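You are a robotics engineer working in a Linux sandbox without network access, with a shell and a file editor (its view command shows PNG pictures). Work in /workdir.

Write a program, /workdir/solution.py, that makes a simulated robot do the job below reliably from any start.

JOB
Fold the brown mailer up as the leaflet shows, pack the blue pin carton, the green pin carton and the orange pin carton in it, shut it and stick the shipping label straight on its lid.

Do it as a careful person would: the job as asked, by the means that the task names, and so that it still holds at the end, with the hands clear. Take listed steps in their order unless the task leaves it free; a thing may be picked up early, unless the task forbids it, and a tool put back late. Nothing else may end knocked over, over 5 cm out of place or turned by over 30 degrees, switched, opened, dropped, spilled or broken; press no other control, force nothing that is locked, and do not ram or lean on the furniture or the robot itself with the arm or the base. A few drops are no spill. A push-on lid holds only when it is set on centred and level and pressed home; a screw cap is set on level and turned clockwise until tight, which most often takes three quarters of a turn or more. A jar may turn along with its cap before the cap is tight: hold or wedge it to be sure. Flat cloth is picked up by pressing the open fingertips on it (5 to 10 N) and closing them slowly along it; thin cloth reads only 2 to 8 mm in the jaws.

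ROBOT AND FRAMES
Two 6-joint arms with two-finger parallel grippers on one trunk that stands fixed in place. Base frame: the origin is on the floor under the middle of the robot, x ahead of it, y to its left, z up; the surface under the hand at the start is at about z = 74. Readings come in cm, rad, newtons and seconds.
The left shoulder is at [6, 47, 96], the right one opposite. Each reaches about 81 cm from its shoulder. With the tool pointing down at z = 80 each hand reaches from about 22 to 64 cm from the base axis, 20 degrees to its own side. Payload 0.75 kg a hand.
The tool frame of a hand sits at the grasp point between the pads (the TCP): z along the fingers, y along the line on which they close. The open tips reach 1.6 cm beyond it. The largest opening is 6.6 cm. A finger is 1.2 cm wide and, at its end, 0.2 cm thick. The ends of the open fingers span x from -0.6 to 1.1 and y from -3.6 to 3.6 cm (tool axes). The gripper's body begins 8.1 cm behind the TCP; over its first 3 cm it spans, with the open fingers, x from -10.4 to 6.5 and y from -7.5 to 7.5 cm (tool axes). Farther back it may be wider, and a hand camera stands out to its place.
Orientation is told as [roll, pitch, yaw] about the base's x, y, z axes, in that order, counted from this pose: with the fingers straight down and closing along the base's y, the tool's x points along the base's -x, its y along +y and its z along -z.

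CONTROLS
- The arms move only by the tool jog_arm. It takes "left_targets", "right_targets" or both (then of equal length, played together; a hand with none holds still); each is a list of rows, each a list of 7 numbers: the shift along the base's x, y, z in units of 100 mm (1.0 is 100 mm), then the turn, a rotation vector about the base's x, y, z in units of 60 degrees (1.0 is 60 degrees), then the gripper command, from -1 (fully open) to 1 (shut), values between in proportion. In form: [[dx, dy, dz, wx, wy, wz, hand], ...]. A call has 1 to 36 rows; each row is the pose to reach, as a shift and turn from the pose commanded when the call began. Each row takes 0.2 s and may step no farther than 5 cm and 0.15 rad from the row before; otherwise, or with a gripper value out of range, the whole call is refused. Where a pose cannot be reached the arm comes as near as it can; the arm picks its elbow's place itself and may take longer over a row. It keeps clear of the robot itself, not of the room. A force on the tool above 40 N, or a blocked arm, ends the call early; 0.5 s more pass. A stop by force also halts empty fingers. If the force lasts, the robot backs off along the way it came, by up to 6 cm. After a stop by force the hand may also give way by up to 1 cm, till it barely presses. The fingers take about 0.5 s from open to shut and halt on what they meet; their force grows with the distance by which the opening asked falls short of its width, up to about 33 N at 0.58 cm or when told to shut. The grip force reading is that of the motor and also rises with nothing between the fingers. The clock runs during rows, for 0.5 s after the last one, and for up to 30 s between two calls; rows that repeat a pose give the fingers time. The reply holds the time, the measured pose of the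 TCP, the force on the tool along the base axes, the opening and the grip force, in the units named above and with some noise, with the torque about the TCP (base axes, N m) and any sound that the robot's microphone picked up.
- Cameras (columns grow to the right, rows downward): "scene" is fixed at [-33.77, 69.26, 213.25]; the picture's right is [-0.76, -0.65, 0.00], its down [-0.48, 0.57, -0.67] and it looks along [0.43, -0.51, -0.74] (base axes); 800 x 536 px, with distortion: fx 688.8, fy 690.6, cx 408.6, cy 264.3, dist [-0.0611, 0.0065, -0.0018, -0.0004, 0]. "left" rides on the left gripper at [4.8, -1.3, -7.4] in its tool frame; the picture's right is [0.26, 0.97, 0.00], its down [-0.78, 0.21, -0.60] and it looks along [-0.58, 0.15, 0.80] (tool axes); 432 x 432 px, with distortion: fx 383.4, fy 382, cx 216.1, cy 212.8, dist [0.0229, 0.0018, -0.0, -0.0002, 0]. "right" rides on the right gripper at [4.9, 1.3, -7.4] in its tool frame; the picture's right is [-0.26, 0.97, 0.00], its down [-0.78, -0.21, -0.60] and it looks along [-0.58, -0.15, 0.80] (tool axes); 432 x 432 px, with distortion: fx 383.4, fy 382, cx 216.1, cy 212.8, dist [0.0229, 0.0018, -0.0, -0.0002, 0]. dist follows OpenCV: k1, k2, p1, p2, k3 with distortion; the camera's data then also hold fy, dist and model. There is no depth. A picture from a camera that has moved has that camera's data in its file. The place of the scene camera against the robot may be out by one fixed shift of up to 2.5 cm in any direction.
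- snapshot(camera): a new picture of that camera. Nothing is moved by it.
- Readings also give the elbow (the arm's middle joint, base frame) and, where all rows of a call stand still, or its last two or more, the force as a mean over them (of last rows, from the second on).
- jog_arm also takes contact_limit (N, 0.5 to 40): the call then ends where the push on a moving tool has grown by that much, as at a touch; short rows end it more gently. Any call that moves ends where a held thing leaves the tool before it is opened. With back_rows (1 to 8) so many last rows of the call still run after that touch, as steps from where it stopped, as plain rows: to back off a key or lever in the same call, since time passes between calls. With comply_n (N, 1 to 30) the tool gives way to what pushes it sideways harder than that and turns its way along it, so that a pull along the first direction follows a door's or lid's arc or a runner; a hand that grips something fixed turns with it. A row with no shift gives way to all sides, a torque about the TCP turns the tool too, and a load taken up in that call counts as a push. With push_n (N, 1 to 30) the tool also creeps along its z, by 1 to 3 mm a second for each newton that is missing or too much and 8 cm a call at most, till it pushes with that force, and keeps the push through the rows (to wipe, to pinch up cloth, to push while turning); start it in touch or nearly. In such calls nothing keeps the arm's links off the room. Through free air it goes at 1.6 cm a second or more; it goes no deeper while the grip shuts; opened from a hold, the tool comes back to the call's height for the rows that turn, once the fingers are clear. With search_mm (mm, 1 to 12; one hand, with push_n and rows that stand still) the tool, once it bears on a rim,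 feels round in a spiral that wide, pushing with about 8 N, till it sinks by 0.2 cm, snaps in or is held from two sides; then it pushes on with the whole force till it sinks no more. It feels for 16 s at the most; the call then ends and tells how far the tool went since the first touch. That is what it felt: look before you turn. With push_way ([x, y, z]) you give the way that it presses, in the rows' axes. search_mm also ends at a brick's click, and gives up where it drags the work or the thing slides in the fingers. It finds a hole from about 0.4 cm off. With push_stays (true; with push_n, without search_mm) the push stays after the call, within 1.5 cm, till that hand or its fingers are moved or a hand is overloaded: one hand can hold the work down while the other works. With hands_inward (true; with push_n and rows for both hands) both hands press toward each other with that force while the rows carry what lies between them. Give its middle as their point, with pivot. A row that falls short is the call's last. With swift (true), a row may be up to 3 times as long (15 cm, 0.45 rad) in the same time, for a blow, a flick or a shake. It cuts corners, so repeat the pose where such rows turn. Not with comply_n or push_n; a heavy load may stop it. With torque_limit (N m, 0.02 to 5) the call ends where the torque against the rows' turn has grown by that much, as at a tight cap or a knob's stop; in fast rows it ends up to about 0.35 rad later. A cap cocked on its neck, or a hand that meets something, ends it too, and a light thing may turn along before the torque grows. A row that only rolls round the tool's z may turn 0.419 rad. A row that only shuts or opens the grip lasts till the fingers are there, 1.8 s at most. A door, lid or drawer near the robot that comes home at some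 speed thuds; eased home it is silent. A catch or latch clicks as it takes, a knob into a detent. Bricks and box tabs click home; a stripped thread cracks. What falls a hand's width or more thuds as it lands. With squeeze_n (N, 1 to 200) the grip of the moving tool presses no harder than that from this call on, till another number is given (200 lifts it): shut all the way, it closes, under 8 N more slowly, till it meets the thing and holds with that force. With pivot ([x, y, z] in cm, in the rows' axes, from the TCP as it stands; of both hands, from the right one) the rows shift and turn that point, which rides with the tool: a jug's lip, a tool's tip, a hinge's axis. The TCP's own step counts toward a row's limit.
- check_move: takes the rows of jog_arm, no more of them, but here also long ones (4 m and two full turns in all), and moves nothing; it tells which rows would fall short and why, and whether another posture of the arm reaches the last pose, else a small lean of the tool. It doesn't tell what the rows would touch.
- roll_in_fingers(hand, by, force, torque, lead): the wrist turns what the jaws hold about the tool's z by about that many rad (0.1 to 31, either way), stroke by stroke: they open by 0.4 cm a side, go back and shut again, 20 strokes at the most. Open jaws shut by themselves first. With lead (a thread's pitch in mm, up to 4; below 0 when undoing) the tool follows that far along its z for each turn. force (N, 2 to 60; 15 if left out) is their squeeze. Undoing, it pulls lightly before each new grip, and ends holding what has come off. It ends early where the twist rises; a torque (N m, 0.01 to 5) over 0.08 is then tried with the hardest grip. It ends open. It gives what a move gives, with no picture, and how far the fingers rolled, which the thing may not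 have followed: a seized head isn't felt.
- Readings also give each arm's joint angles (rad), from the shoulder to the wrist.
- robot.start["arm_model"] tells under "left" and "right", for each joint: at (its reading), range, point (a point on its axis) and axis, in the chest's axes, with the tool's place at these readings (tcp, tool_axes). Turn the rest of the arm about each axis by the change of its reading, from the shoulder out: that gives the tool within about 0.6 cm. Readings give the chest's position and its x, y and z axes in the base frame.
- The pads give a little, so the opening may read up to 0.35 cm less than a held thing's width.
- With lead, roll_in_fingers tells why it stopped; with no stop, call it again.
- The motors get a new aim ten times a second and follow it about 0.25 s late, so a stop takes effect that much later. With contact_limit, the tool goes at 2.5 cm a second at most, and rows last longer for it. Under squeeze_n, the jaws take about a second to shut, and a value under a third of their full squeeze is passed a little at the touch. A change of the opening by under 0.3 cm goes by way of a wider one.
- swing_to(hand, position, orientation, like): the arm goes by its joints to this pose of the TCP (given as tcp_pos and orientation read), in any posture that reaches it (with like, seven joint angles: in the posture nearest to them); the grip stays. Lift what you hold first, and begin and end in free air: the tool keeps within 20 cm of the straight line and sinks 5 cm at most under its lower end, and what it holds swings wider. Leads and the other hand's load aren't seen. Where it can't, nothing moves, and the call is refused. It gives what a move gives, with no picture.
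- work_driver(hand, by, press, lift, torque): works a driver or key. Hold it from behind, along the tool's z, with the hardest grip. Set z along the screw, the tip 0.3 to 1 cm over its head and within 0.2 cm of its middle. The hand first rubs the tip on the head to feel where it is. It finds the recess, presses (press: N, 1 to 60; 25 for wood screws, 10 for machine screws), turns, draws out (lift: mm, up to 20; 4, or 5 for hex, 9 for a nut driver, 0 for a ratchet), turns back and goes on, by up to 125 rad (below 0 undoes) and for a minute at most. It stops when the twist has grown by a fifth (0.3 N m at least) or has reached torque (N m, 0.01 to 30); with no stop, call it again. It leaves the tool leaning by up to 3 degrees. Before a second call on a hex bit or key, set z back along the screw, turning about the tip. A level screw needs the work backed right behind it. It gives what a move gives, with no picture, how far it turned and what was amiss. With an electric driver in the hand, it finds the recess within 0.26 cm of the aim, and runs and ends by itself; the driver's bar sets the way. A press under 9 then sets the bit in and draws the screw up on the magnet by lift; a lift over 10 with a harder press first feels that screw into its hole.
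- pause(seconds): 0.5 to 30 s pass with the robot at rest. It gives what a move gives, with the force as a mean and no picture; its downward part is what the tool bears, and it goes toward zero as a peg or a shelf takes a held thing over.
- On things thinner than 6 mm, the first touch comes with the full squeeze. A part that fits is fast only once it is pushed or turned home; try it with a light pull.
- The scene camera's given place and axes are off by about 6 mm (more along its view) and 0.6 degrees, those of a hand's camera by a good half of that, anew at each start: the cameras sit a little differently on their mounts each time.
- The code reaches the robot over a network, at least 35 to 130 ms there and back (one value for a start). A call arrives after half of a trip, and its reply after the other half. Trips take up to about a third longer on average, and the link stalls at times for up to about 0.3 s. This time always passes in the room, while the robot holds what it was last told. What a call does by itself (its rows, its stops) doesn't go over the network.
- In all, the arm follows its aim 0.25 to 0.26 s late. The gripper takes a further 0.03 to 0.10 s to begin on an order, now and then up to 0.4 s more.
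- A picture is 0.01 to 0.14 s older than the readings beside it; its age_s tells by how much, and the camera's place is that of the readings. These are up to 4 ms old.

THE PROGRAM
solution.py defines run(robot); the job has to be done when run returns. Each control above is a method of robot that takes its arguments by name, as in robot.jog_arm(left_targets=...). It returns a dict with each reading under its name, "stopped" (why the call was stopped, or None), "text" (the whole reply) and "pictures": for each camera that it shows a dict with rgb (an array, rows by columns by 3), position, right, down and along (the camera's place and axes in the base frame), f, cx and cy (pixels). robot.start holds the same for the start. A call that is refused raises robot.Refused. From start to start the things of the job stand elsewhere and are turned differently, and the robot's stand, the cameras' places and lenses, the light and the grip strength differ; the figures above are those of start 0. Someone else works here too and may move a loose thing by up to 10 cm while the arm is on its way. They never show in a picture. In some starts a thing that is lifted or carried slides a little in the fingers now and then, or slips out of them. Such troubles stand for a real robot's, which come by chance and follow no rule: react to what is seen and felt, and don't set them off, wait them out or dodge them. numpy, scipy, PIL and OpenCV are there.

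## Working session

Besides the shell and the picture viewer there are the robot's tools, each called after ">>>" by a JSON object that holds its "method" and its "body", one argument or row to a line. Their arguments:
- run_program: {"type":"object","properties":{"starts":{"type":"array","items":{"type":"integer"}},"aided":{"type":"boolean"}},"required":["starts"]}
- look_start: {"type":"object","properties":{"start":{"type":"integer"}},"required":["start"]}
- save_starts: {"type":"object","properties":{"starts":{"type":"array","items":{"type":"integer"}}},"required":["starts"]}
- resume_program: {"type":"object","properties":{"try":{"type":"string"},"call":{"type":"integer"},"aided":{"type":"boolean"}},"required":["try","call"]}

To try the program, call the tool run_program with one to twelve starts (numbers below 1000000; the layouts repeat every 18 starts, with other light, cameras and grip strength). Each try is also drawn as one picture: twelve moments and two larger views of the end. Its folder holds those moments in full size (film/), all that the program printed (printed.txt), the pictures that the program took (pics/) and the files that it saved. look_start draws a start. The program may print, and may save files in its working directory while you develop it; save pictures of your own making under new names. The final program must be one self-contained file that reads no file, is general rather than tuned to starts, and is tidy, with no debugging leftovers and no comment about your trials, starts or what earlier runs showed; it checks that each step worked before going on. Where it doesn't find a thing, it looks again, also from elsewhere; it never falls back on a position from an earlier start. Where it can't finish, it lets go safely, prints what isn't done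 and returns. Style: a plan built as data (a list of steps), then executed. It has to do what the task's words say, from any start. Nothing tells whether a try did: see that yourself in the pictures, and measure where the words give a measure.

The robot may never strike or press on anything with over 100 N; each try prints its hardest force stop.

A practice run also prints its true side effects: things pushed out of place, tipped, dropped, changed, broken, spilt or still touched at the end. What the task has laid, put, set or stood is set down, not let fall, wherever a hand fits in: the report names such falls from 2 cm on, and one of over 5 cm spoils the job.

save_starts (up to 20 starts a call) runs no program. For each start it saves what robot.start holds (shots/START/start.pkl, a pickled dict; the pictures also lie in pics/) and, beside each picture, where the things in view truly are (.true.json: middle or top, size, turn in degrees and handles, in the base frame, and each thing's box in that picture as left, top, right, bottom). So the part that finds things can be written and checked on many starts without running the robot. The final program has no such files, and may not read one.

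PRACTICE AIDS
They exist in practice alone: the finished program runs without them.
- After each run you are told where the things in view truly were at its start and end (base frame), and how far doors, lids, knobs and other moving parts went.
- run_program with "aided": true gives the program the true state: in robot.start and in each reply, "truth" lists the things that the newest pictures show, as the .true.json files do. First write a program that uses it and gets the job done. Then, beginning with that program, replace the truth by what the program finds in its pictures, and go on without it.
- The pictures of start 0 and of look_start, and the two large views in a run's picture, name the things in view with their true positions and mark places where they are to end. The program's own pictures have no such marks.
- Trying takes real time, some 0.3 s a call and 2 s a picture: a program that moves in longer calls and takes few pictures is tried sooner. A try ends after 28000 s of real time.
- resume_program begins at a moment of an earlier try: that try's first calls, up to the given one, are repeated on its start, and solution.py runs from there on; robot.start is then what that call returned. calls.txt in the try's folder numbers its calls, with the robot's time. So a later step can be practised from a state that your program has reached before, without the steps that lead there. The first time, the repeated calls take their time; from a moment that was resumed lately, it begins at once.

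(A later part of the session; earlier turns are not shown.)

View /workdir/pics/a.png

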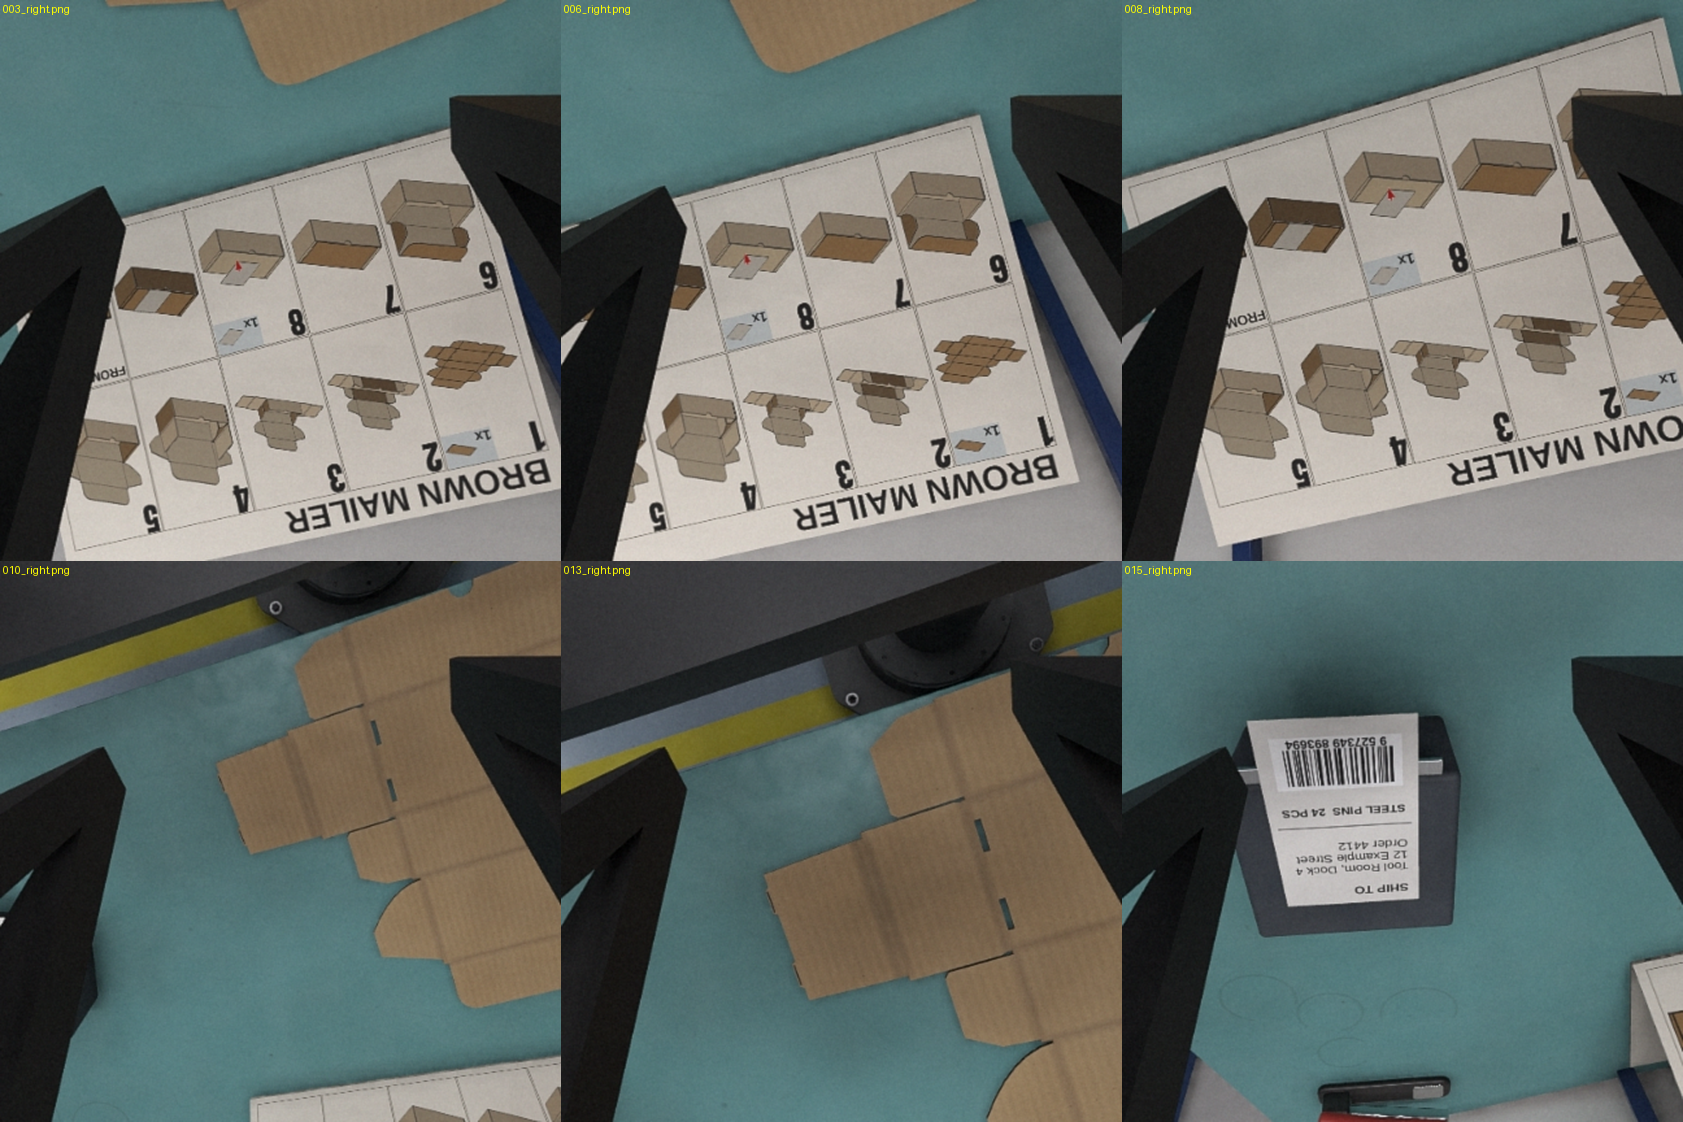

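View /workdir/runs/002_start7/film.png

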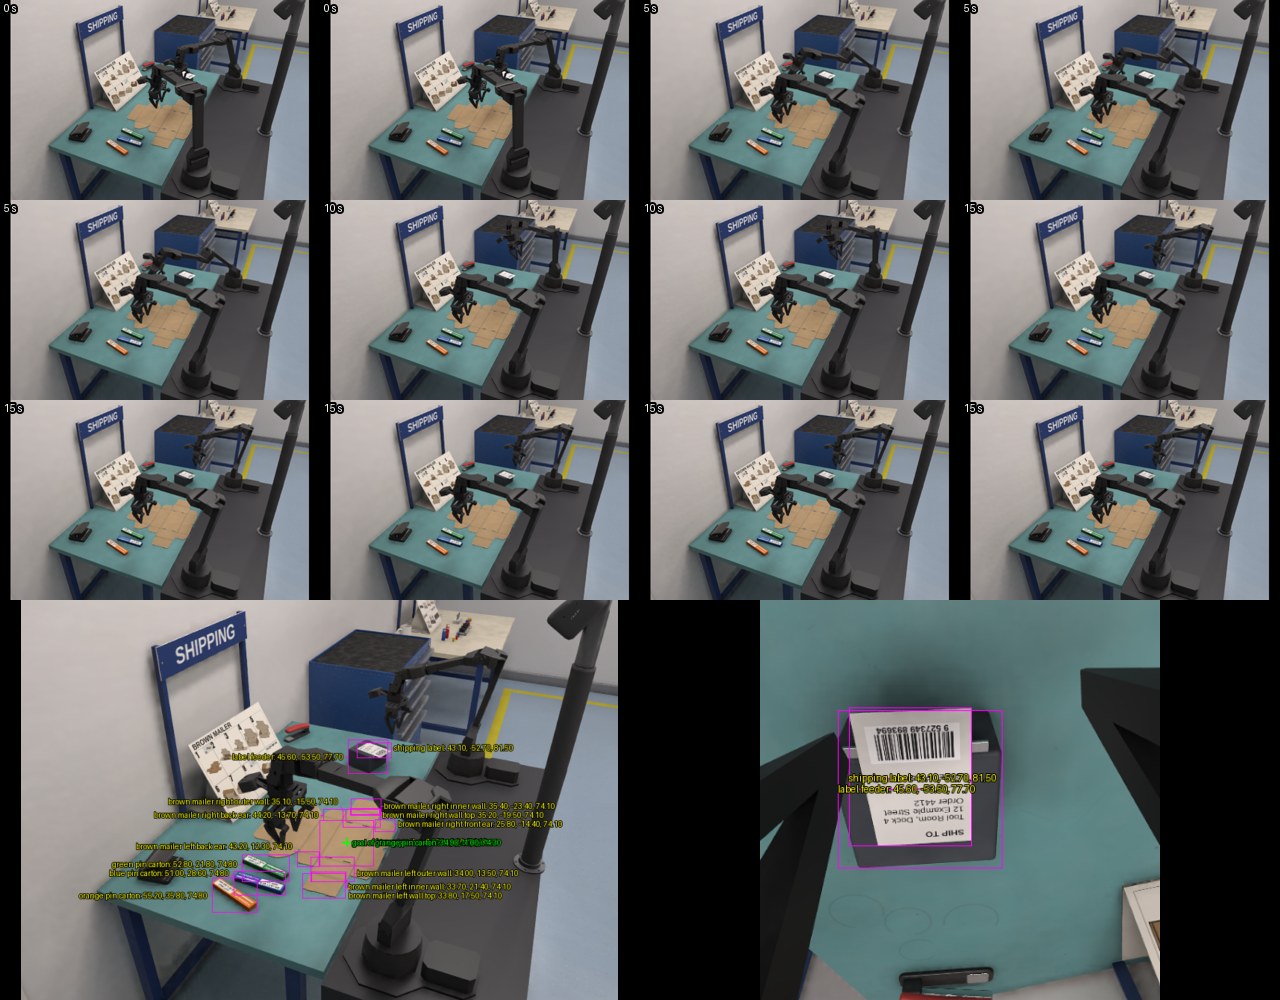

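```bash
cd /workdir; python3 -c "
from PIL import Image
im=Image.open('runs/002_start7/pics/008_right.png').rotate(165,Image.BICUBIC).crop((20,30,400,380)).resize((1520,1400),Image.LANCZOS); im.save('pics/a.png')
"
python3 - <<'E'
import json,numpy as np,pickle,collections
acc=collections.defaultdict(list)
for s in range(18):
    al={}
    for c in ['scene','left','right']:
        t=json.load(open(f'/workdir/shots/{s}/pics/000_{c}.true.json'))
        for x in t['things']: al[x['name']]=x
    m=al['brown mailer']; c=np.array(m['centre']); a=np.radians(m['yaw']+90)
    R=np.array([[np.cos(a),-np.sin(a),0],[np.sin(a),np.cos(a),0],[0,0,1]])
    for n,x in al.items():
        if 'pivot' in x:
            acc[n].append(np.r_[(np.array(x['centre'])-c)@R,(np.array(x['pivot'])-c)@R,np.array(x['axis'])@R,(np.array(x.get('handles',[c])[0])-c)@R])
np.set_printoptions(precision=2,suppress=True,linewidth=200)
for n in sorted(acc): print(n.ljust(32),len(acc[n]),np.mean(acc[n],0))
for s in range(18):
    d=pickle.load(open(f'/workdir/shots/{s}/start.pkl','rb'))
    print(s,d['left_tcp_pos'],d['right_tcp_pos'],d['pictures']['scene']['position'],d['pictures']['scene']['f'],d['pictures']['left']['f'],d['pictures']['right']['f'],d['chest position'],d['arm_model']['left']['point'][1])
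E
```

```text
brown mailer back wall           17 [ 9.32 -0.01  0.    5.65 -0.01  0.   -0.   -1.    0.    0.    0.    0.  ]
brown mailer front wall          17 [-9.27  0.01  0.   -5.65  0.02  0.    0.    1.    0.    0.    0.    0.  ]
brown mailer left back ear       14 [ 9.18 13.03  0.    9.39 10.49  0.    1.   -0.    0.    8.78 14.94  0.  ]
brown mailer left front ear      9 [-9.16 13.03  0.   -9.37 10.52  0.    1.   -0.    0.   -8.77 14.96  0.  ]
brown mailer left inner wall     11 [ 0.01 22.42  0.    0.01 18.82  0.    1.   -0.    0.    0.02 25.26  0.  ]
brown mailer left lid wing       6 [18.42 12.4   0.   18.31  9.7   0.02  1.   -0.    0.   19.47 15.28  0.  ]
brown mailer left outer wall     15 [ 0.03 14.52  0.    0.01 10.84  0.    1.   -0.    0.    0.    0.    0.  ]
brown mailer left wall top       12 [ 0.03 18.5   0.    0.01 18.14  0.    1.   -0.    0.    0.    0.    0.  ]
brown mailer lid                 8 [18.42 -0.01  0.   12.96 -0.01  0.   -0.   -1.    0.    0.    0.    0.  ]
brown mailer right back ear      17 [  9.12 -13.02   0.     9.36 -10.49   0.    -1.     0.     0.     8.75 -14.95   0.  ]
brown mailer right front ear     13 [ -9.19 -12.99   0.    -9.41 -10.45   0.    -1.     0.     0.    -8.79 -14.92   0.  ]
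brown mailer right inner wall    6 [ -0.03 -22.41   0.    -0.01 -18.81   0.    -1.     0.     0.    -0.08 -25.25   0.  ]
brown mailer right lid wing      4 [ 18.35 -12.49   0.    18.27  -9.76   0.    -1.     0.     0.    19.42 -15.4    0.  ]
brown mailer right outer wall    18 [ -0.03 -14.49   0.    -0.01 -10.82   0.    -1.     0.     0.     0.     0.     0.  ]
brown mailer right wall top      14 [ -0.04 -18.5    0.    -0.04 -18.11   0.    -1.     0.     0.     0.     0.     0.  ]
0 [34.3, 8.48, 100.97] [33.11, -25.55, 107.37] [-33.77  69.26 213.25] 688.8 383.4 383.4 [0.0, 0.0, 95.99] [6.0, 47.0, 0.0]
1 [34.62, 23.48, 101.53] [33.03, -12.4, 100.22] [ 13.17  83.42 138.12] 473.0 383.4 383.4 [-0.0, 0.0, 96.0] [6.0, 47.0, 0.0]
2 [32.78, 47.29, 105.39] [28.67, -0.04, 98.71] [-57.52 -85.66 198.17] 688.8 383.4 383.4 [0.0, 0.0, 96.01] [6.0, 47.0, 0.0]
3 [36.32, 20.73, 101.62] [28.35, -5.04, 102.42] [ 14.57 -77.44 138.13] 688.8 383.4 383.4 [0.01, -0.0, 96.0] [6.0, 47.0, 0.0]
4 [31.37, 16.5, 107.43] [32.41, -13.84, 100.17] [-50.08  74.82 157.05] 688.8 383.4 383.4 [-0.01, -0.0, 96.0] [6.0, 47.0, 0.0]
5 [44.92, 32.36, 99.27] [28.34, -5.45, 103.94] [-12.32  56.37 157.97] 636.9 383.4 383.4 [0.0, 0.02, 96.01] [6.0, 47.0, 0.0]
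6 [42.51, 23.33, 97.1] [33.54, -10.78, 97.98] [ 23.69 -68.46 152.78] 559.1 383.4 383.4 [-0.0, -0.01, 95.98] [6.0, 47.0, 0.0]
7 [36.13, 21.02, 101.2] [34.11, -8.7, 99.3] [-12.13 125.74 177.53] 688.8 383.4 383.4 [0.01, -0.0, 96.0] [6.0, 47.0, 0.0]
8 [43.03, 32.32, 101.52] [28.73, -1.88, 100.72] [ 12.34   6.06 187.94] 523.6 383.4 383.4 [-0.01, -0.01, 95.98] [6.0, 47.0, 0.0]
9 [43.09, 31.42, 104.11] [34.33, -7.57, 97.11] [ 26.06 -80.28 144.06] 507.2 383.4 383.4 [-0.03, 0.01, 95.98] [6.0, 47.0, 0.0]
10 [35.55, 22.05, 100.97] [33.73, -10.13, 100.43] [ 10.38  82.11 139.72] 504.9 383.4 383.4 [0.0, -0.02, 96.01] [6.0, 47.0, 0.0]
11 [39.66, 29.41, 101.2] [35.08, -2.59, 102.52] [ -0.15 -57.5  198.14] 688.8 383.4 383.4 [0.0, 0.0, 96.0] [6.0, 47.0, 0.0]
12 [27.78, 8.09, 107.47] [31.19, -16.61, 106.5] [ 10.77 -84.4  135.42] 633.0 383.4 383.4 [0.0, -0.0, 96.0] [6.0, 47.0, 0.0]
13 [41.78, 38.88, 106.42] [28.74, -0.6, 104.96] [  9.63  88.91 184.96] 610.3 383.4 383.4 [-0.0, 0.01, 96.0] [6.0, 47.0, 0.0]
14 [32.12, 14.93, 102.0] [32.85, -12.83, 99.16] [  5.   110.58 154.29] 651.0 383.4 383.4 [-0.0, 0.0, 95.99] [6.0, 47.0, 0.0]
15 [33.5, 11.19, 99.42] [39.12, -14.24, 96.73] [ 30.88 -89.46 137.02] 575.8 383.4 383.4 [0.01, -0.01, 96.0] [6.0, 47.0, 0.0]
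16 [31.18, 16.81, 104.35] [27.8, -7.65, 105.23] [  9.67 -78.94 138.29] 636.3 383.4 383.4 [-0.0, -0.01, 96.0] [6.0, 47.0, 0.0]
17 [36.36, 42.76, 101.76] [28.7, 0.4, 94.56] [  5.57  69.45 160.64] 454.0 383.4 383.4 [-0.01, 0.02, 95.99] [6.0, 47.0, 0.0]
```

View /workdir/pics/a.png

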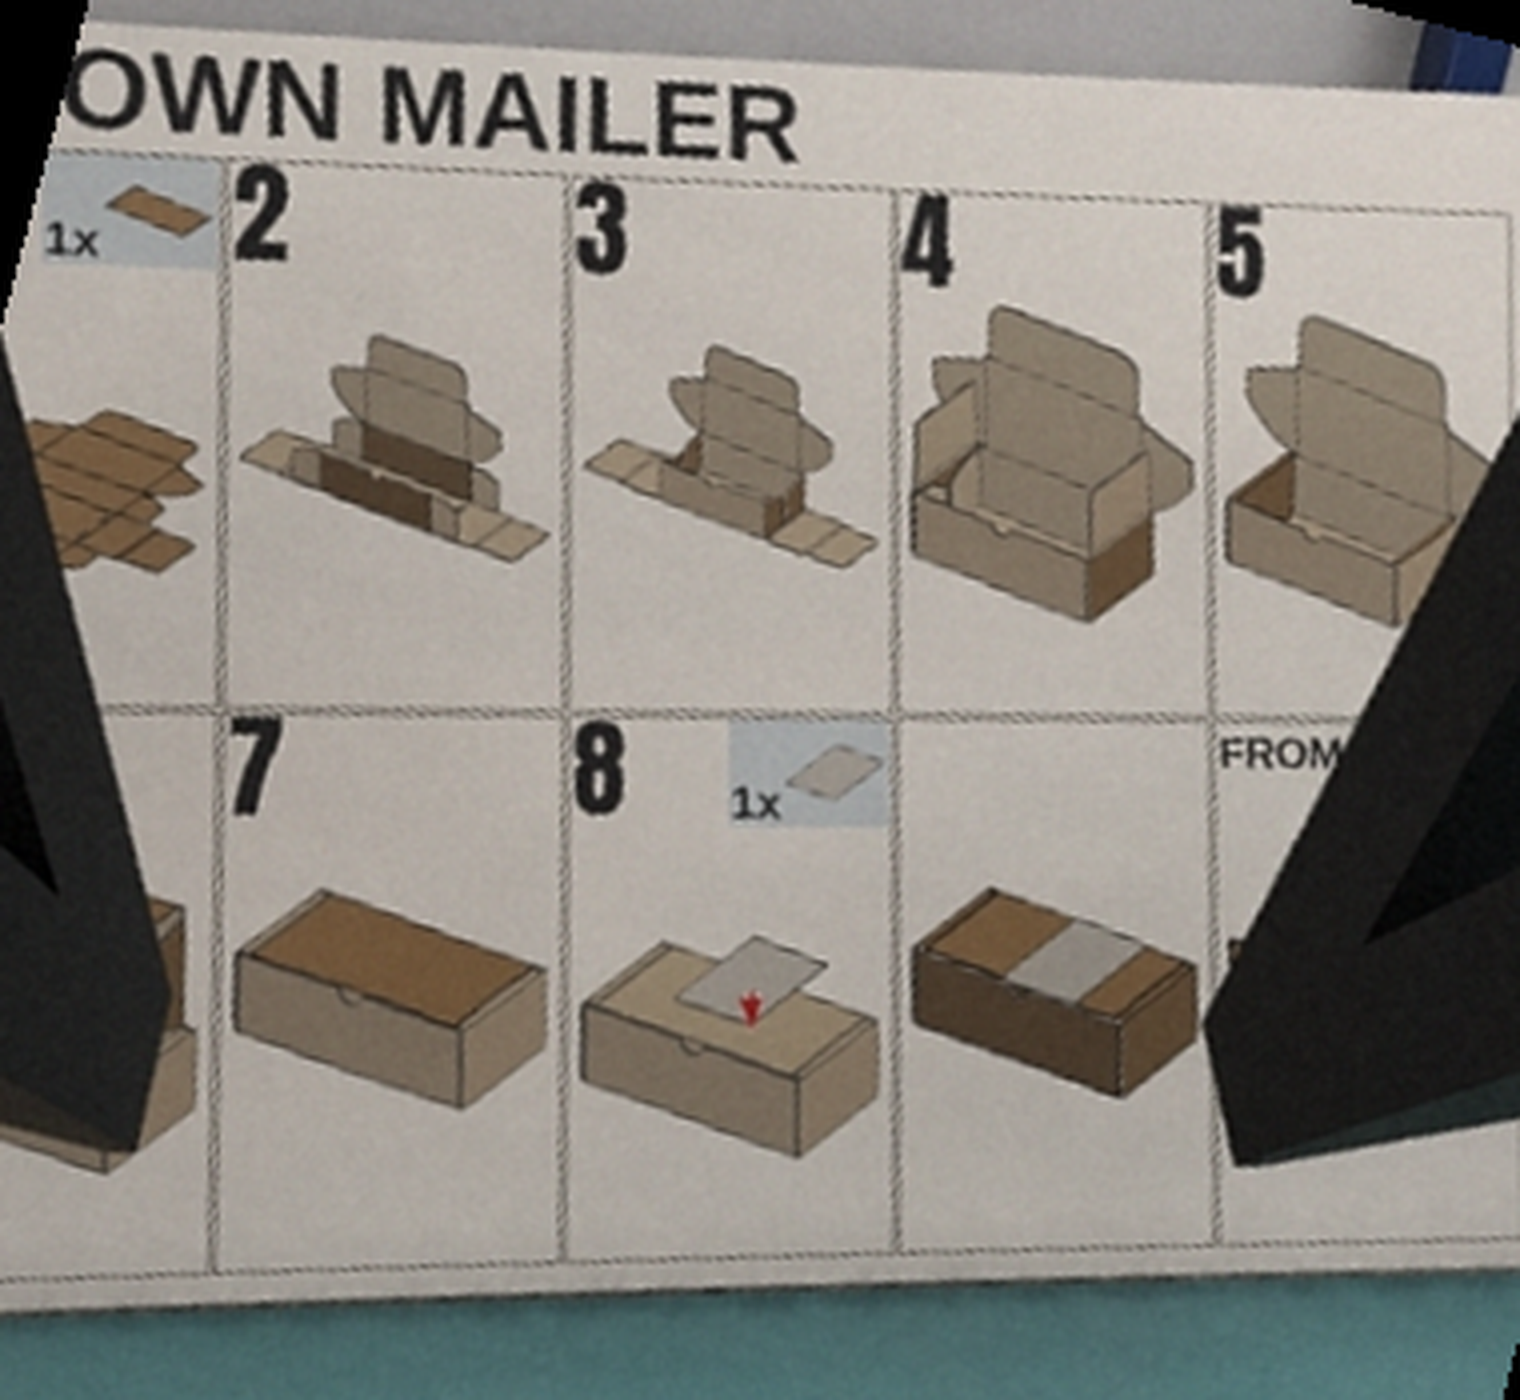

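```bash
cd /workdir; python3 - <<'E'
import pickle,numpy as np
log=pickle.load(open('runs/002_start7/log.pkl','rb'))
for r in log: print(r.get('clock'),list(r['pictures']),len(r.get('truth',[])),[k for k in r if k not in log[0]], [t['name'][-12:] for t in r['truth'] if 'box' in t][:4])
print(log[2].keys())
d=pickle.load(open('shots/7/start.pkl','rb'))
for h in('left','right'):
    m=d['arm_model'][h]; P=np.array(m['point']); print(np.linalg.norm(np.diff(P,axis=0),axis=1), np.linalg.norm(np.array(m['tcp'])-P[5]))
    print(m)
E
```

```text
2.1 [] 16 [] []
4.0 [] 16 ["right joints allow a turn about the tool's z of"] []
None ['right'] 16 ['taken'] []
5.2 [] 16 ['right hand out of reach, approached as far as the arm can', "right joints allow a turn about the tool's z of"] []
None ['right'] 16 ['taken'] []
6.7 [] 16 ["right joints allow a turn about the tool's z of"] []
None ['right'] 16 ['taken'] []
9.7 [] 16 ["right joints allow a turn about the tool's z of"] []
None ['right'] 16 ['taken'] []
None ['scene'] 16 ['taken'] []
11.8 [] 16 ["right joints allow a turn about the tool's z of"] []
None ['right'] 16 ['taken'] []
14.8 [] 16 ["right joints allow a turn about the tool's z of"] []
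None ['right'] 16 ['taken'] []
dict_keys(['stopped', 'text', 'taken', 'truth', 'pictures'])
[ 4.8         0.         30.58593795 19.999955   10.00432906 10.47276945] 19.975147058282197
{'at': [0.71227, 0.15341, 0.0, 1.53641, -0.00035, 1.47463, 0.71035], 'range': [[-3.05433, 3.05433], [-1.81514, 1.22173], [0.0, 0.0], [0.03491, 3.10669], [-3.05433, 3.05433], [-1.8326, 2.19911], [-3.05433, 3.05433]], 'point': [[6.0, 47.0, -4.8], [6.0, 47.0, 0.0], [6.0, 47.0, 0.0], [13.92, 40.16, 28.74], [28.95, 27.18, 26.37], [36.47, 20.69, 25.18], [36.29, 20.85, 14.71]], 'axis': [[0.0, 0.0, -1.0], [0.6536, 0.7568, 0.0], [0.0, 0.0, 0.0], [0.6536, 0.7568, 0.0], [-0.7515, 0.649, 0.1187], [0.6536, 0.7568, 0.0003], [0.0171, -0.0152, 0.9997]], 'slides': [False, False, False, False, False, False, False], 'tcp': [36.13, 20.99, 5.21], 'tool_axes': [[-0.9999, 0.0012, 0.0163], [0.0014, 0.9999, 0.0151], [-0.0163, 0.0152, -0.9998]]}
[ 4.81        0.         30.5866703  19.99609962 10.00444901 10.47332803] 19.966063708202476
{'at': [0.93742, 0.43371, 0.0, 1.18525, 0.00052, 1.54741, 0.92956], 'range': [[-3.05433, 3.05433], [-1.81514, 1.22173], [0.0, 0.0], [0.03491, 3.10669], [-3.05433, 3.05433], [-1.8326, 2.19911], [-3.05433, 3.05433]], 'point': [[6.0, -47.0, -4.81], [6.0, -47.0, 0.0], [6.0, -47.0, 0.0], [16.66, -32.48, 24.72], [28.48, -16.38, 23.76], [34.4, -8.33, 23.27], [34.24, -8.54, 12.8]], 'axis': [[0.0, 0.0, 1.0], [-0.806, 0.5919, 0.0], [0.0, 0.0, 0.0], [-0.806, 0.5919, 0.0], [0.5912, 0.8051, -0.0482], [-0.806, 0.5919, 0.0005], [-0.015, -0.0197, -0.9997]], 'slides': [False, False, False, False, False, False, False], 'tcp': [34.1, -8.72, 3.31], 'tool_axes': [[-0.9999, -0.007, 0.0144], [-0.0072, 0.9998, -0.0196], [-0.0143, -0.0197, -0.9997]]}
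```

```bash
mkdir -p /workdir/dev && cd /workdir/dev && cat > kin.py <<'E'
import numpy as np
import cv2
from scipy.spatial.transform import Rotation as Rot

HANDS = ('left', 'right')
SIDE = {'left': 1.0, 'right': -1.0}
DOWN = np.diag([-1.0, 1.0, -1.0])
LINK_TO_TOOL = np.array([[0.0, 0, 1], [0, 1, 0], [-1, 0, 0]])
Q_LOW = np.array([-3.054, -1.815, 0.035, -3.054, -1.832, -3.054])
Q_HIGH = np.array([3.054, 1.221, 3.106, 3.054, 2.199, 3.054])
UPPER, BEND, FORE, WRIST = np.hypot(6, 30), np.arctan2(6, 30), 30.0, 19.97


def rx(a):
    c, s = np.cos(a), np.sin(a)
    return np.array([[1, 0, 0], [0, c, -s], [0, s, c]])


def ry(a):
    c, s = np.cos(a), np.sin(a)
    return np.array([[c, 0, s], [0, 1, 0], [-s, 0, c]])


def rz(a):
    c, s = np.cos(a), np.sin(a)
    return np.array([[c, -s, 0], [s, c, 0], [0, 0, 1]])


def turn(w):
    return cv2.Rodrigues(np.asarray(w, float))[0]


def rotvec(R):
    return Rot.from_matrix(R).as_rotvec()


def unit(v):
    v = np.asarray(v, float)
    return v / np.linalg.norm(v)


def pose(p, R=np.eye(3)):
    T = np.eye(4)
    T[:3, :3], T[:3, 3] = R, p
    return T


def inv(T):
    return pose(-T[:3, :3].T @ T[:3, 3], T[:3, :3].T)


def apply(T, pts):
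    return np.asarray(pts, float) @ T[:3, :3].T + T[:3, 3]


def from_rpy(o):
    return rz(o[2]) @ ry(o[1]) @ rx(o[0]) @ DOWN


def forward(hand, q, links=False):
    s = -SIDE[hand]
    shoulder = np.array([6.0, -47.0 * s, 96.0])
    A = rz(s * q[0])
    elbow = shoulder + A @ ry(q[1] + BEND) @ [0, 0, UPPER]
    B = A @ ry(q[1] + q[2] - np.pi / 2)
    wrist = elbow + B[:, 0] * FORE
    R = B @ rx(s * q[3]) @ ry(q[4]) @ rx(s * q[5]) @ LINK_TO_TOOL
    T = pose(wrist + R[:, 2] * WRIST, R)
    return (T, shoulder, elbow, wrist) if links else T


def inverse(hand, T):
    s = -SIDE[hand]
    d = T[:3, 3] - T[:3, 2] * WRIST - [6.0, -47.0 * s, 96.0]
    az, r, n = np.arctan2(d[1], d[0]), np.hypot(d[0], d[1]), np.linalg.norm(d)
    c = (UPPER ** 2 + n * n - FORE ** 2) / (2 * UPPER * n)
    if abs(c) > 1:
        return None
    up = np.arctan2(r, d[2]) - np.arccos(c)
    fore = np.arctan2(UPPER * np.cos(up) - d[2], r - UPPER * np.sin(up))
    W = (rz(az) @ ry(fore)).T @ T[:3, :3] @ LINK_TO_TOOL.T
    return np.array([s * az, up - BEND, fore + np.pi / 2 - up + BEND,
                     s * np.arctan2(W[1, 0], -W[2, 0]), np.arccos(np.clip(W[0, 0], -1, 1)),
                     s * np.arctan2(W[0, 1], W[0, 2])])
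E
python3 - <<'E'
import pickle,numpy as np,sys
sys.path.insert(0,'/workdir/dev')
from kin import *
np.set_printoptions(precision=3,suppress=True,linewidth=200)
log=pickle.load(open('/workdir/runs/002_start7/log.pkl','rb'))
for r in log:
  if 'clock' in r:
    for h in HANDS:
        q=np.array(r[h+'_joint angles'])[[0,1,3,4,5,6]]
        T=forward(h,q); Tm=pose(r[h+'_tcp_pos'],from_rpy(r[h+'_orientation']))
        print(h,T[:3,3]-Tm[:3,3],rotvec(T[:3,:3]@Tm[:3,:3].T),inverse(h,Tm)-q)
for s in range(4):
  d=pickle.load(open(f'/workdir/shots/{s}/start.pkl','rb'))
  for h in HANDS:
    Tm=pose(d[h+'_tcp_pos'],from_rpy(d[h+'_orientation'])); c=d['pictures'][h]
    C=pose(c['position'],np.c_[c['right'],c['down'],c['along']]); X=inv(Tm)@C
    print(h,X[:3].ravel(),c['f'],c['fy'],c['cx'],c['cy'],c['dist'])
E
```

```text
left [0.057 0.005 0.027] [ 0.     0.    -0.001] [ 0.    -0.002  0.003  0.    -0.001  0.001]
right [0.031 0.028 0.043] [ 0.001  0.001 -0.   ] [ 0.001 -0.002  0.004 -0.002 -0.002  0.001]
left [ 0.053 -0.004 -0.002] [-0.001  0.    -0.001] [ 0.001 -0.002  0.002 -0.001 -0.     0.002]
right [0.003 0.012 0.019] [0.    0.001 0.001] [ 0.    -0.001  0.002 -0.001 -0.002  0.002]
left [ 0.073 -0.034  0.008] [-0.001  0.    -0.001] [ 0.    -0.003  0.003 -0.001 -0.001  0.001]
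right [ 0.004  0.032 -0.031] [-0.     0.001  0.   ] [-0.    -0.015  0.028  0.    -0.014  0.004]
left [ 0.051 -0.024 -0.042] [-0.001  0.001  0.   ] [ 0.    -0.003  0.001 -0.001  0.     0.   ]
right [ 0.006 -0.    -0.088] [-0.002  0.003  0.   ] [ 0.    -0.003  0.003 -0.001 -0.003  0.002]
left [ 0.064 -0.04   0.028] [-0.001 -0.001  0.   ] [-0.    -0.002  0.003 -0.001 -0.    -0.   ]
right [-0.016  0.071 -0.018] [-0.001  0.001  0.001] [-0.001 -0.003  0.003 -0.001 -0.002 -0.001]
left [ 0.042 -0.03   0.008] [-0.001  0.001 -0.002] [-0.    -0.002  0.003 -0.001 -0.002  0.002]
right [-0.006  0.032 -0.057] [-0.001  0.003  0.001] [-0.    -0.003  0.001 -0.001 -0.001  0.001]
left [0.076 0.019 0.008] [-0.001  0.001 -0.001] [ 0.002 -0.003  0.003 -0.001 -0.002  0.003]
right [ 0.002 -0.018 -0.04 ] [-0.001  0.005  0.003] [-0.    -0.004  0.002  0.001 -0.003  0.002]
left [ 0.258 -0.775 -0.577  4.895  0.966  0.206  0.154 -1.27  -0.001 -0.598  0.802 -7.347] 383.4 382.0 216.1 212.8 [ 0.023  0.002 -0.    -0.     0.   ]
right [-0.255 -0.775 -0.578  4.89   0.967 -0.205 -0.152  1.24  -0.001 -0.597  0.802 -7.483] 383.4 382.0 216.1 212.8 [ 0.023  0.002 -0.    -0.     0.   ]
left [ 0.257 -0.775 -0.578  4.864  0.966  0.207  0.153 -1.346  0.001 -0.597  0.802 -7.34 ] 383.4 382.0 216.1 212.8 [ 0.023  0.002 -0.    -0.     0.   ]
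right [-0.255 -0.776 -0.576  4.804  0.967 -0.204 -0.153  1.252  0.001 -0.596  0.803 -7.455] 383.4 382.0 216.1 212.8 [ 0.023  0.002 -0.    -0.     0.   ]
left [ 0.255 -0.776 -0.576  4.898  0.967  0.205  0.152 -1.296  0.    -0.596  0.803 -7.36 ] 383.4 382.0 216.1 212.8 [ 0.023  0.002 -0.    -0.     0.   ]
right [-0.256 -0.777 -0.576  4.911  0.967 -0.205 -0.153  1.237  0.001 -0.596  0.803 -7.476] 383.4 382.0 216.1 212.8 [ 0.023  0.002 -0.    -0.     0.   ]
left [ 0.255 -0.776 -0.577  4.855  0.967  0.206  0.151 -1.302  0.002 -0.597  0.802 -7.365] 383.4 382.0 216.1 212.8 [ 0.023  0.002 -0.    -0.     0.   ]
right [-0.257 -0.775 -0.578  4.849  0.966 -0.206 -0.154  1.258  0.001 -0.598  0.802 -7.4  ] 383.4 382.0 216.1 212.8 [ 0.023  0.002 -0.    -0.     0.   ]
```

```bash
cd /workdir/dev && cat > core0.py <<'E'
import pickle
np.set_printoptions(precision=2,suppress=True,linewidth=200)
def between(A,B,t):
    return pose(A[:3,3]+t*(B[:3,3]-A[:3,3]),turn(t*rotvec(B[:3,:3]@A[:3,:3].T))@A[:3,:3])
def tool(z,y):
    z=unit(z); y=unit(np.asarray(y,float)-z*np.dot(y,z)); return np.c_[np.cross(y,z),y,z]
class Rig:
    def __init__(s,robot):
        s.robot=robot; s.log=[]; s.read(robot.start)
        s.cmd={h:s.at[h].copy() for h in HANDS}
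        s.grip={h:1-2*min(robot.start[h+'_grip_width']/6.6,1) for h in HANDS}
        s.log.append(('start',None,robot.start))
    def read(s,r):
        s.last=r
        s.at={h:pose(r[h+'_tcp_pos'],from_rpy(r[h+'_orientation'])) for h in HANDS}
        s.q={h:np.array(r[h+'_joint angles'])[[0,1,3,4,5,6]] for h in HANDS}
        s.force={h:np.array(r[h+'_ft_force']) for h in HANDS}
    def go(s,step=3.0,ang=0.12,hold=0,grip=None,opts={},**paths):
        grip=grip or {}
        paths={h:(p if isinstance(p,list) else [p]) for h,p in paths.items()}
        for h in grip: paths.setdefault(h,[s.cmd[h]]*max([1]+[len(p) for p in paths.values()]))
        n=len(next(iter(paths.values()))); rows={h:[] for h in paths}; prev={h:s.cmd[h] for h in paths}
        for i in range(n):
            k=max(int(max(np.linalg.norm(p[i][:3,3]-prev[h][:3,3])/step,np.linalg.norm(rotvec(p[i][:3,:3]@prev[h][:3,:3].T))/ang)-1e-9)+1 for h,p in paths.items())
            for h,p in paths.items():
                rows[h]+=[between(prev[h],p[i],(j+1)/k) for j in range(k)]; prev[h]=p[i]
        for h in rows: rows[h]+=[rows[h][-1]]*hold
        s.grip.update(grip)
        N=len(next(iter(rows.values())))
        for a in range(0,N,36):
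            kw={h+'_targets':[[float(x) for x in np.r_[(T[:3,3]-s.cmd[h][:3,3])/10,rotvec(T[:3,:3]@s.cmd[h][:3,:3].T)/np.radians(60),s.grip[h]]] for T in rows[h][a:a+36]] for h in rows}
            r=s.robot.jog_arm(**kw,**opts); s.read(r)
            for h in rows: s.cmd[h]=rows[h][a:a+36][-1]
            s.log.append(('jog',{h:s.cmd[h].copy() for h in HANDS},r))
            extra=[l for l in r['text'].split('\n') if not l.startswith(('left_','right_','chest','clock','left joints','right joints'))]
            if extra: print('   !',r['clock'],extra)
            if r['stopped'] or any('out of reach' in k for k in r):
                for h in rows: s.cmd[h]=s.at[h].copy()
                return False
        return True
    def snap(s,c):
        r=s.robot.snapshot(camera=c); s.log.append(('snap',{h:s.cmd[h].copy() for h in HANDS},dict(s.last,**r))); return r['pictures'][c]
    def show(s,h,tag=''):
        print(tag,h,'t',s.last['clock'],'cmd',s.cmd[h][:3,3],'err',s.at[h][:3,3]-s.cmd[h][:3,3],'rot',np.degrees(rotvec(s.at[h][:3,:3]@s.cmd[h][:3,:3].T)),'F',s.force[h],'w',s.last[h+'_grip_width'],s.last[h+'_grip_force'])
    def save(s): pickle.dump(s.log,open('log.pkl','wb'))
CAM={'left':pose([4.87,-1.3,-7.36],np.array([[0.256,-0.776,-0.577],[0.967,0.206,0.153],[0,-0.597,0.802]])),
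     'right':pose([4.87,1.27,-7.44],np.array([[-0.256,-0.776,-0.577],[0.967,-0.206,-0.153],[0,-0.597,0.802]]))}
for _h in CAM: CAM[_h][:3,:3]=Rot.from_matrix(CAM[_h][:3,:3]).as_matrix()
def look(h,eye,at,down):
    z=unit(np.array(at,float)-eye); y=unit(np.array(down,float)-z*np.dot(down,z))
    return pose(eye,np.c_[np.cross(y,z),y,z])@inv(CAM[h])
E
cat > e1.py <<'E'
def run(robot):
    g=Rig(robot)
    try: body(g)
    finally: g.save()
def body(g):
    g.go(left=pose([33,28,103],DOWN),right=pose([30,-5,100],DOWN))
    V=look('left',np.array([30.,21,104]),[30,-5,104],[0,0,1])
    print(inverse('left',V),V)
    g.go(left=V)
    for yaw in (0,90,45,-45,-90):
        g.go(right=pose([30,-5,100],rz(np.radians(yaw))@DOWN)); g.snap('left')
        if yaw in (0,90,-90):
            g.go(grip={'right':1},hold=4); g.snap('left'); g.snap('right'); g.go(grip={'right':-1},hold=4)
    g.go(left=pose([33,40,103],DOWN),right=pose([30,-5,100],DOWN))
    for x in np.r_[np.arange(1,11)*0.2,2-np.arange(1,11)*0.2]:
        g.go(right=pose([30+x,-5,100],DOWN)); g.show('right')
    for x in np.r_[np.arange(1,11)*0.2,2-np.arange(1,11)*0.2]:
        g.go(right=pose([30,-5,100-x],DOWN)); g.show('right')
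    for x in np.r_[np.arange(1,11)*0.2,2-np.arange(1,11)*0.2]:
        g.go(right=pose([30,-5-x,100],DOWN)); g.show('right')
    for eye,at,dn in [([28,-10,118],[38,-3,74],[1,0,0]),([30,-14,105],[33,-14,74],[1,0,0]),([42,-12,105],[48,-7,74],[1,0,0]),([25,-8,104],[27,-5,74],[1,0,0]),([30,-20,108],[36,-5,74],[0,1,0]),([30,-20,95],[34,-12,74],[0,1,0]),([24,-8,92],[30,-8,74],[1,0,0]),([36,-10,100],[52,-2,74],[1,1,0])]:
        V=look('right',np.array(eye,float),at,dn); q=inverse('right',V); print(q,V[:3,3])
        if q is not None: g.go(right=V); g.show('right'); g.snap('right')
    g.go(right=pose([33,-40,103],DOWN))
    for eye,at,dn in [([28,10,118],[38,3,74],[1,0,0]),([30,14,105],[33,14,74],[1,0,0]),([42,12,105],[48,7,74],[1,0,0]),([25,8,104],[27,5,74],[1,0,0]),([30,20,108],[36,5,74],[0,-1,0]),([30,20,95],[34,12,74],[0,-1,0]),([24,8,92],[30,8,74],[1,0,0]),([36,10,100],[52,2,74],[1,-1,0])]:
        V=look('left',np.array(eye,float),at,dn); q=inverse('left',V); print(q,V[:3,3])
        if q is not None: g.go(left=V); g.show('left'); g.snap('left')
    g.go(left=pose([33,40,103],DOWN)); g.snap('scene')
E
cat kin.py core0.py e1.py > ../solution.py; cd ..; python3 -c "
exec(open('solution.py').read())
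V=look('left',np.array([30.,21,104]),[30,-5,104],[0,0,1])
print(inverse('left',V),V)
"
```

```text
[ 0.67 -0.11  2.06  1.03  0.82 -1.76] [[  0.26   0.97   0.    30.01]
 [  0.58  -0.15  -0.8   12.09]
 [ -0.78   0.21  -0.6  103.65]
 [  0.     0.     0.     1.  ]]
```

>>> {"method": "run_program", "body": {
  "starts": [7],
  "aided": true
}}

```text
start 7: the program ran to its end; ended at 130 s after 120 calls; force stops 0; side effects: none; picture: runs/003_start7/film.png
truly, at the start (base frame, cm): brown mailer middle [34.5, -1.0, 74.1], turned -88.0 degrees; blue pin carton middle [51.0, 28.6, 74.8], turned -180.0 degrees; brown mailer inside top [34.9, -1.0, 74.3], turned -88.0 degrees; green pin carton middle [52.8, 21.8, 74.8], turned -9.0 degrees; orange pin carton middle [55.2, 35.8, 74.8], turned -17.0 degrees; shipping label middle [43.1, -52.7, 81.5], turned -108.0 degrees; brown mailer right outer wall middle [35.1, -15.5, 74.1], turned to -0.0 degrees (shut 90.0, open 0.0); brown mailer left inner wall middle [33.7, 21.4, 74.1], turned to 0.0 degrees (shut 90.0, open 0.0); brown mailer right front ear middle [25.8, -14.4, 74.1], turned to -0.0 degrees (shut 90.0, open 0.0); brown mailer left wall top middle [33.8, 17.5, 74.1], turned to 0.0 degrees (shut 90.0, open 0.0); brown mailer right wall top middle [35.2, -19.5, 74.1], turned to 0.0 degrees (shut 90.0, open 0.0); brown mailer front wall middle [25.2, -1.4, 74.1], turned to -0.0 degrees (shut 90.0, open 0.0); brown mailer right back ear middle [44.2, -13.7, 74.1], turned to 0.0 degrees (shut 90.0, open 0.0); brown mailer left outer wall middle [34.0, 13.5, 74.1], turned to -0.0 degrees (shut 90.0, open 0.0); brown mailer back wall middle [43.8, -0.7, 74.1], turned to -0.0 degrees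 (shut 90.0, open 0.0); brown mailer left back ear middle [43.2, 12.3, 74.1], turned to 0.0 degrees (shut 90.0, open 0.0)
truly, at the end (base frame, cm): brown mailer middle [34.5, -1.0, 74.1], turned -88.0 degrees; blue pin carton middle [51.0, 28.6, 74.8], turned -180.0 degrees; brown mailer inside top [34.9, -1.0, 74.3], turned -88.0 degrees; green pin carton middle [52.8, 21.8, 74.8], turned -9.0 degrees; orange pin carton middle [55.2, 35.8, 74.8], turned -17.0 degrees; shipping label middle [43.1, -52.7, 81.5], turned -108.0 degrees; label feeder middle [45.6, -53.5, 77.7], turned -108.0 degrees; brown mailer right inner wall middle [35.4, -23.4, 74.1], turned to 0.0 degrees (shut 90.0, open 0.0); brown mailer left inner wall middle [33.7, 21.4, 74.1], turned to 0.0 degrees (shut 90.0, open 0.0); brown mailer right wall top middle [35.2, -19.5, 74.1], turned to 0.0 degrees (shut 90.0, open 0.0); brown mailer left wall top middle [33.8, 17.5, 74.1], turned to 0.0 degrees (shut 90.0, open 0.0); brown mailer right outer wall middle [35.1, -15.5, 74.1], turned to -0.0 degrees (shut 90.0, open 0.0); brown mailer left outer wall middle [34.0, 13.5, 74.1], turned to -0.0 degrees (shut 90.0, open 0.0); brown mailer right front ear middle [25.8, -14.4, 74.1], turned to -0.0 degrees (shut 90.0, open 0.0); brown mailer right back ear middle [44.2, -13.7, 74.1], turned to 0.0 degrees (shut 90.0, open 0.0); brown mailer left front ear middle [24.9, 11.7, 74.1], turned to -0.0 degrees (shut 90.0, open 0.0)
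truly, parts that move: brown mailer right outer wall turns from 90 (shut) to 0 (open) degrees: -0 at the start, -0 to -0 on the way, -0 at the end; brown mailer left inner wall turns from 90 (shut) to 0 (open) degrees: 0 at the start, 0 to 0 on the way, 0 at the end; brown mailer right front ear turns from 90 (shut) to 0 (open) degrees: -0 at the start, -0 to -0 on the way, -0 at the end; brown mailer left wall top turns from 90 (shut) to 0 (open) degrees: 0 at the start, 0 to 0 on the way, 0 at the end; brown mailer right wall top turns from 90 (shut) to 0 (open) degrees: 0 at the start, 0 to 0 on the way, 0 at the end; brown mailer front wall turns from 90 (shut) to 0 (open) degrees: -0 at the start, -0 to -0 on the way, -0 at the end; brown mailer right back ear turns from 90 (shut) to 0 (open) degrees: 0 at the start, 0 to 0 on the way, 0 at the end; brown mailer left outer wall turns from 90 (shut) to 0 (open) degrees: -0 at the start, -0 to -0 on the way, -0 at the end
 t 88.0 cmd [ 30.46 -13.98  96.03] err [0.18 0.   1.12] rot [ 0.58 -0.43 -0.43] F [0.1 0.2 1.7] w 6.57 0.1
[0.63 0.9  0.54 0.42 1.96 0.45] [ 43.29 -10.57  96.23]
 right t 89.8 cmd [ 43.29 -10.57  96.23] err [-0.21 -0.02 -0.09] rot [ 0.08  0.43 -0.46] F [-6.6 -5.5 -2. ] w 6.57 0.0
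[0.91 0.5  1.33 0.5  1.62 0.56] [25.19 -7.09 95.07]
 right t 92.0 cmd [25.19 -7.09 95.07] err [ 0.14 -0.06 -0.34] rot [-0.53  0.52 -0.42] F [ 3.3  4.1 -0.7] w 6.57 0.0
[ 1.01  0.19  1.56 -0.27  1.5  -0.77] [ 31.44 -16.79  99.73]
 right t 95.6 cmd [ 31.44 -16.79  99.73] err [ 0.2   0.16 -0.1 ] rot [-0.72  2.49 -0.84] F [2.3 5.2 0.5] w 6.57 0.0
[ 1.01  0.37  1.78 -0.33  1.16 -0.63] [ 31.58 -17.23  86.6 ]
 right t 97.3 cmd [ 31.58 -17.23  86.6 ] err [-0.11 -0.08  0.86] rot [ 0.29  1.63 -0.34] F [0.8 1.2 0.6] w 6.57 0.1
[0.97 0.58 1.53 0.28 1.23 0.59] [26.46 -7.98 83.36]
 right t 100.9 cmd [26.46 -7.98 83.36] err [-0.13  0.08  0.66] rot [ 0.68 -0.4   0.34] F [2.2 0.9 1.2] w 6.57 0.0
[ 0.93  0.7   0.97 -0.2   1.57 -0.1 ] [40.33 -7.98 92.39]
 right t 103.3 cmd [40.33 -7.98 92.39] err [-0.27  0.11 -0.02] rot [ 0.39  1.9  -0.07] F [-5.2 -5.6 -0.3] w 6.57 0.2
[0.84 0.45 0.89 0.44 1.95 0.68] [ 29.61   8.63 109.33]
 left t 109.2 cmd [ 29.61   8.63 109.33] err [ 0.01 -0.21 -0.09] rot [ 0.39 -0.22  0.38] F [-3.7  5.1 -3.4] w 6.59 0.0
[0.76 0.46 1.34 0.37 1.74 0.49] [30.51 14.01 96.09]
 left t 111.0 cmd [30.51 14.01 96.09] err [ 0.01 -0.45  0.61] rot [-0.36 -0.56  0.52] F [ 0.7 -0.4  1.8] w 6.59 0.1
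[0.63 0.9  0.53 0.42 1.97 0.45] [43.33 10.6  96.29]
 left t 112.8 cmd [43.33 10.6  96.29] err [-0.05 -0.26 -0.21] rot [0.07 0.38 0.22] F [-7.   5.  -1.4] w 6.59 0.0
[0.9  0.5  1.33 0.5  1.62 0.56] [25.24  7.12 95.13]
 left t 115.0 cmd [25.24  7.12 95.13] err [-0.01 -0.09 -0.58] rot [0.51 0.04 0.45] F [ 3.9 -3.1  0.2] w 6.59 0.2
[ 1.01  0.19  1.56 -0.27  1.5  -0.77] [31.45 16.77 99.81]
 left t 118.6 cmd [31.45 16.77 99.81] err [ 0.2  -0.04 -0.16] rot [0.52 2.14 0.79] F [ 2.  -4.2  0.4] w 6.59 0.1
[ 1.01  0.37  1.77 -0.33  1.17 -0.63] [31.59 17.2  86.68]
 left t 120.4 cmd [31.59 17.2  86.68] err [0.24 0.07 0.81] rot [-0.65  1.6   0.02] F [ 1.1 -0.6  1.7] w 6.59 0.1
[0.97 0.58 1.53 0.28 1.23 0.59] [26.49  8.01 83.43]
 left t 124.0 cmd [26.49  8.01 83.43] err [-0.07  0.05  0.24] rot [-0.21 -0.53 -0.32] F [ 0.6 -0.2  0.7] w 6.59 0.1
[ 0.93  0.7   0.97 -0.2   1.57 -0.1 ] [40.35  7.98 92.48]
 left t 126.3 cmd [40.35  7.98 92.48] err [-0.64  0.1  -0.12] rot [-0.1   1.54  0.01] F [-5.2  4.8 -1.1] w 6.59 0.1
```

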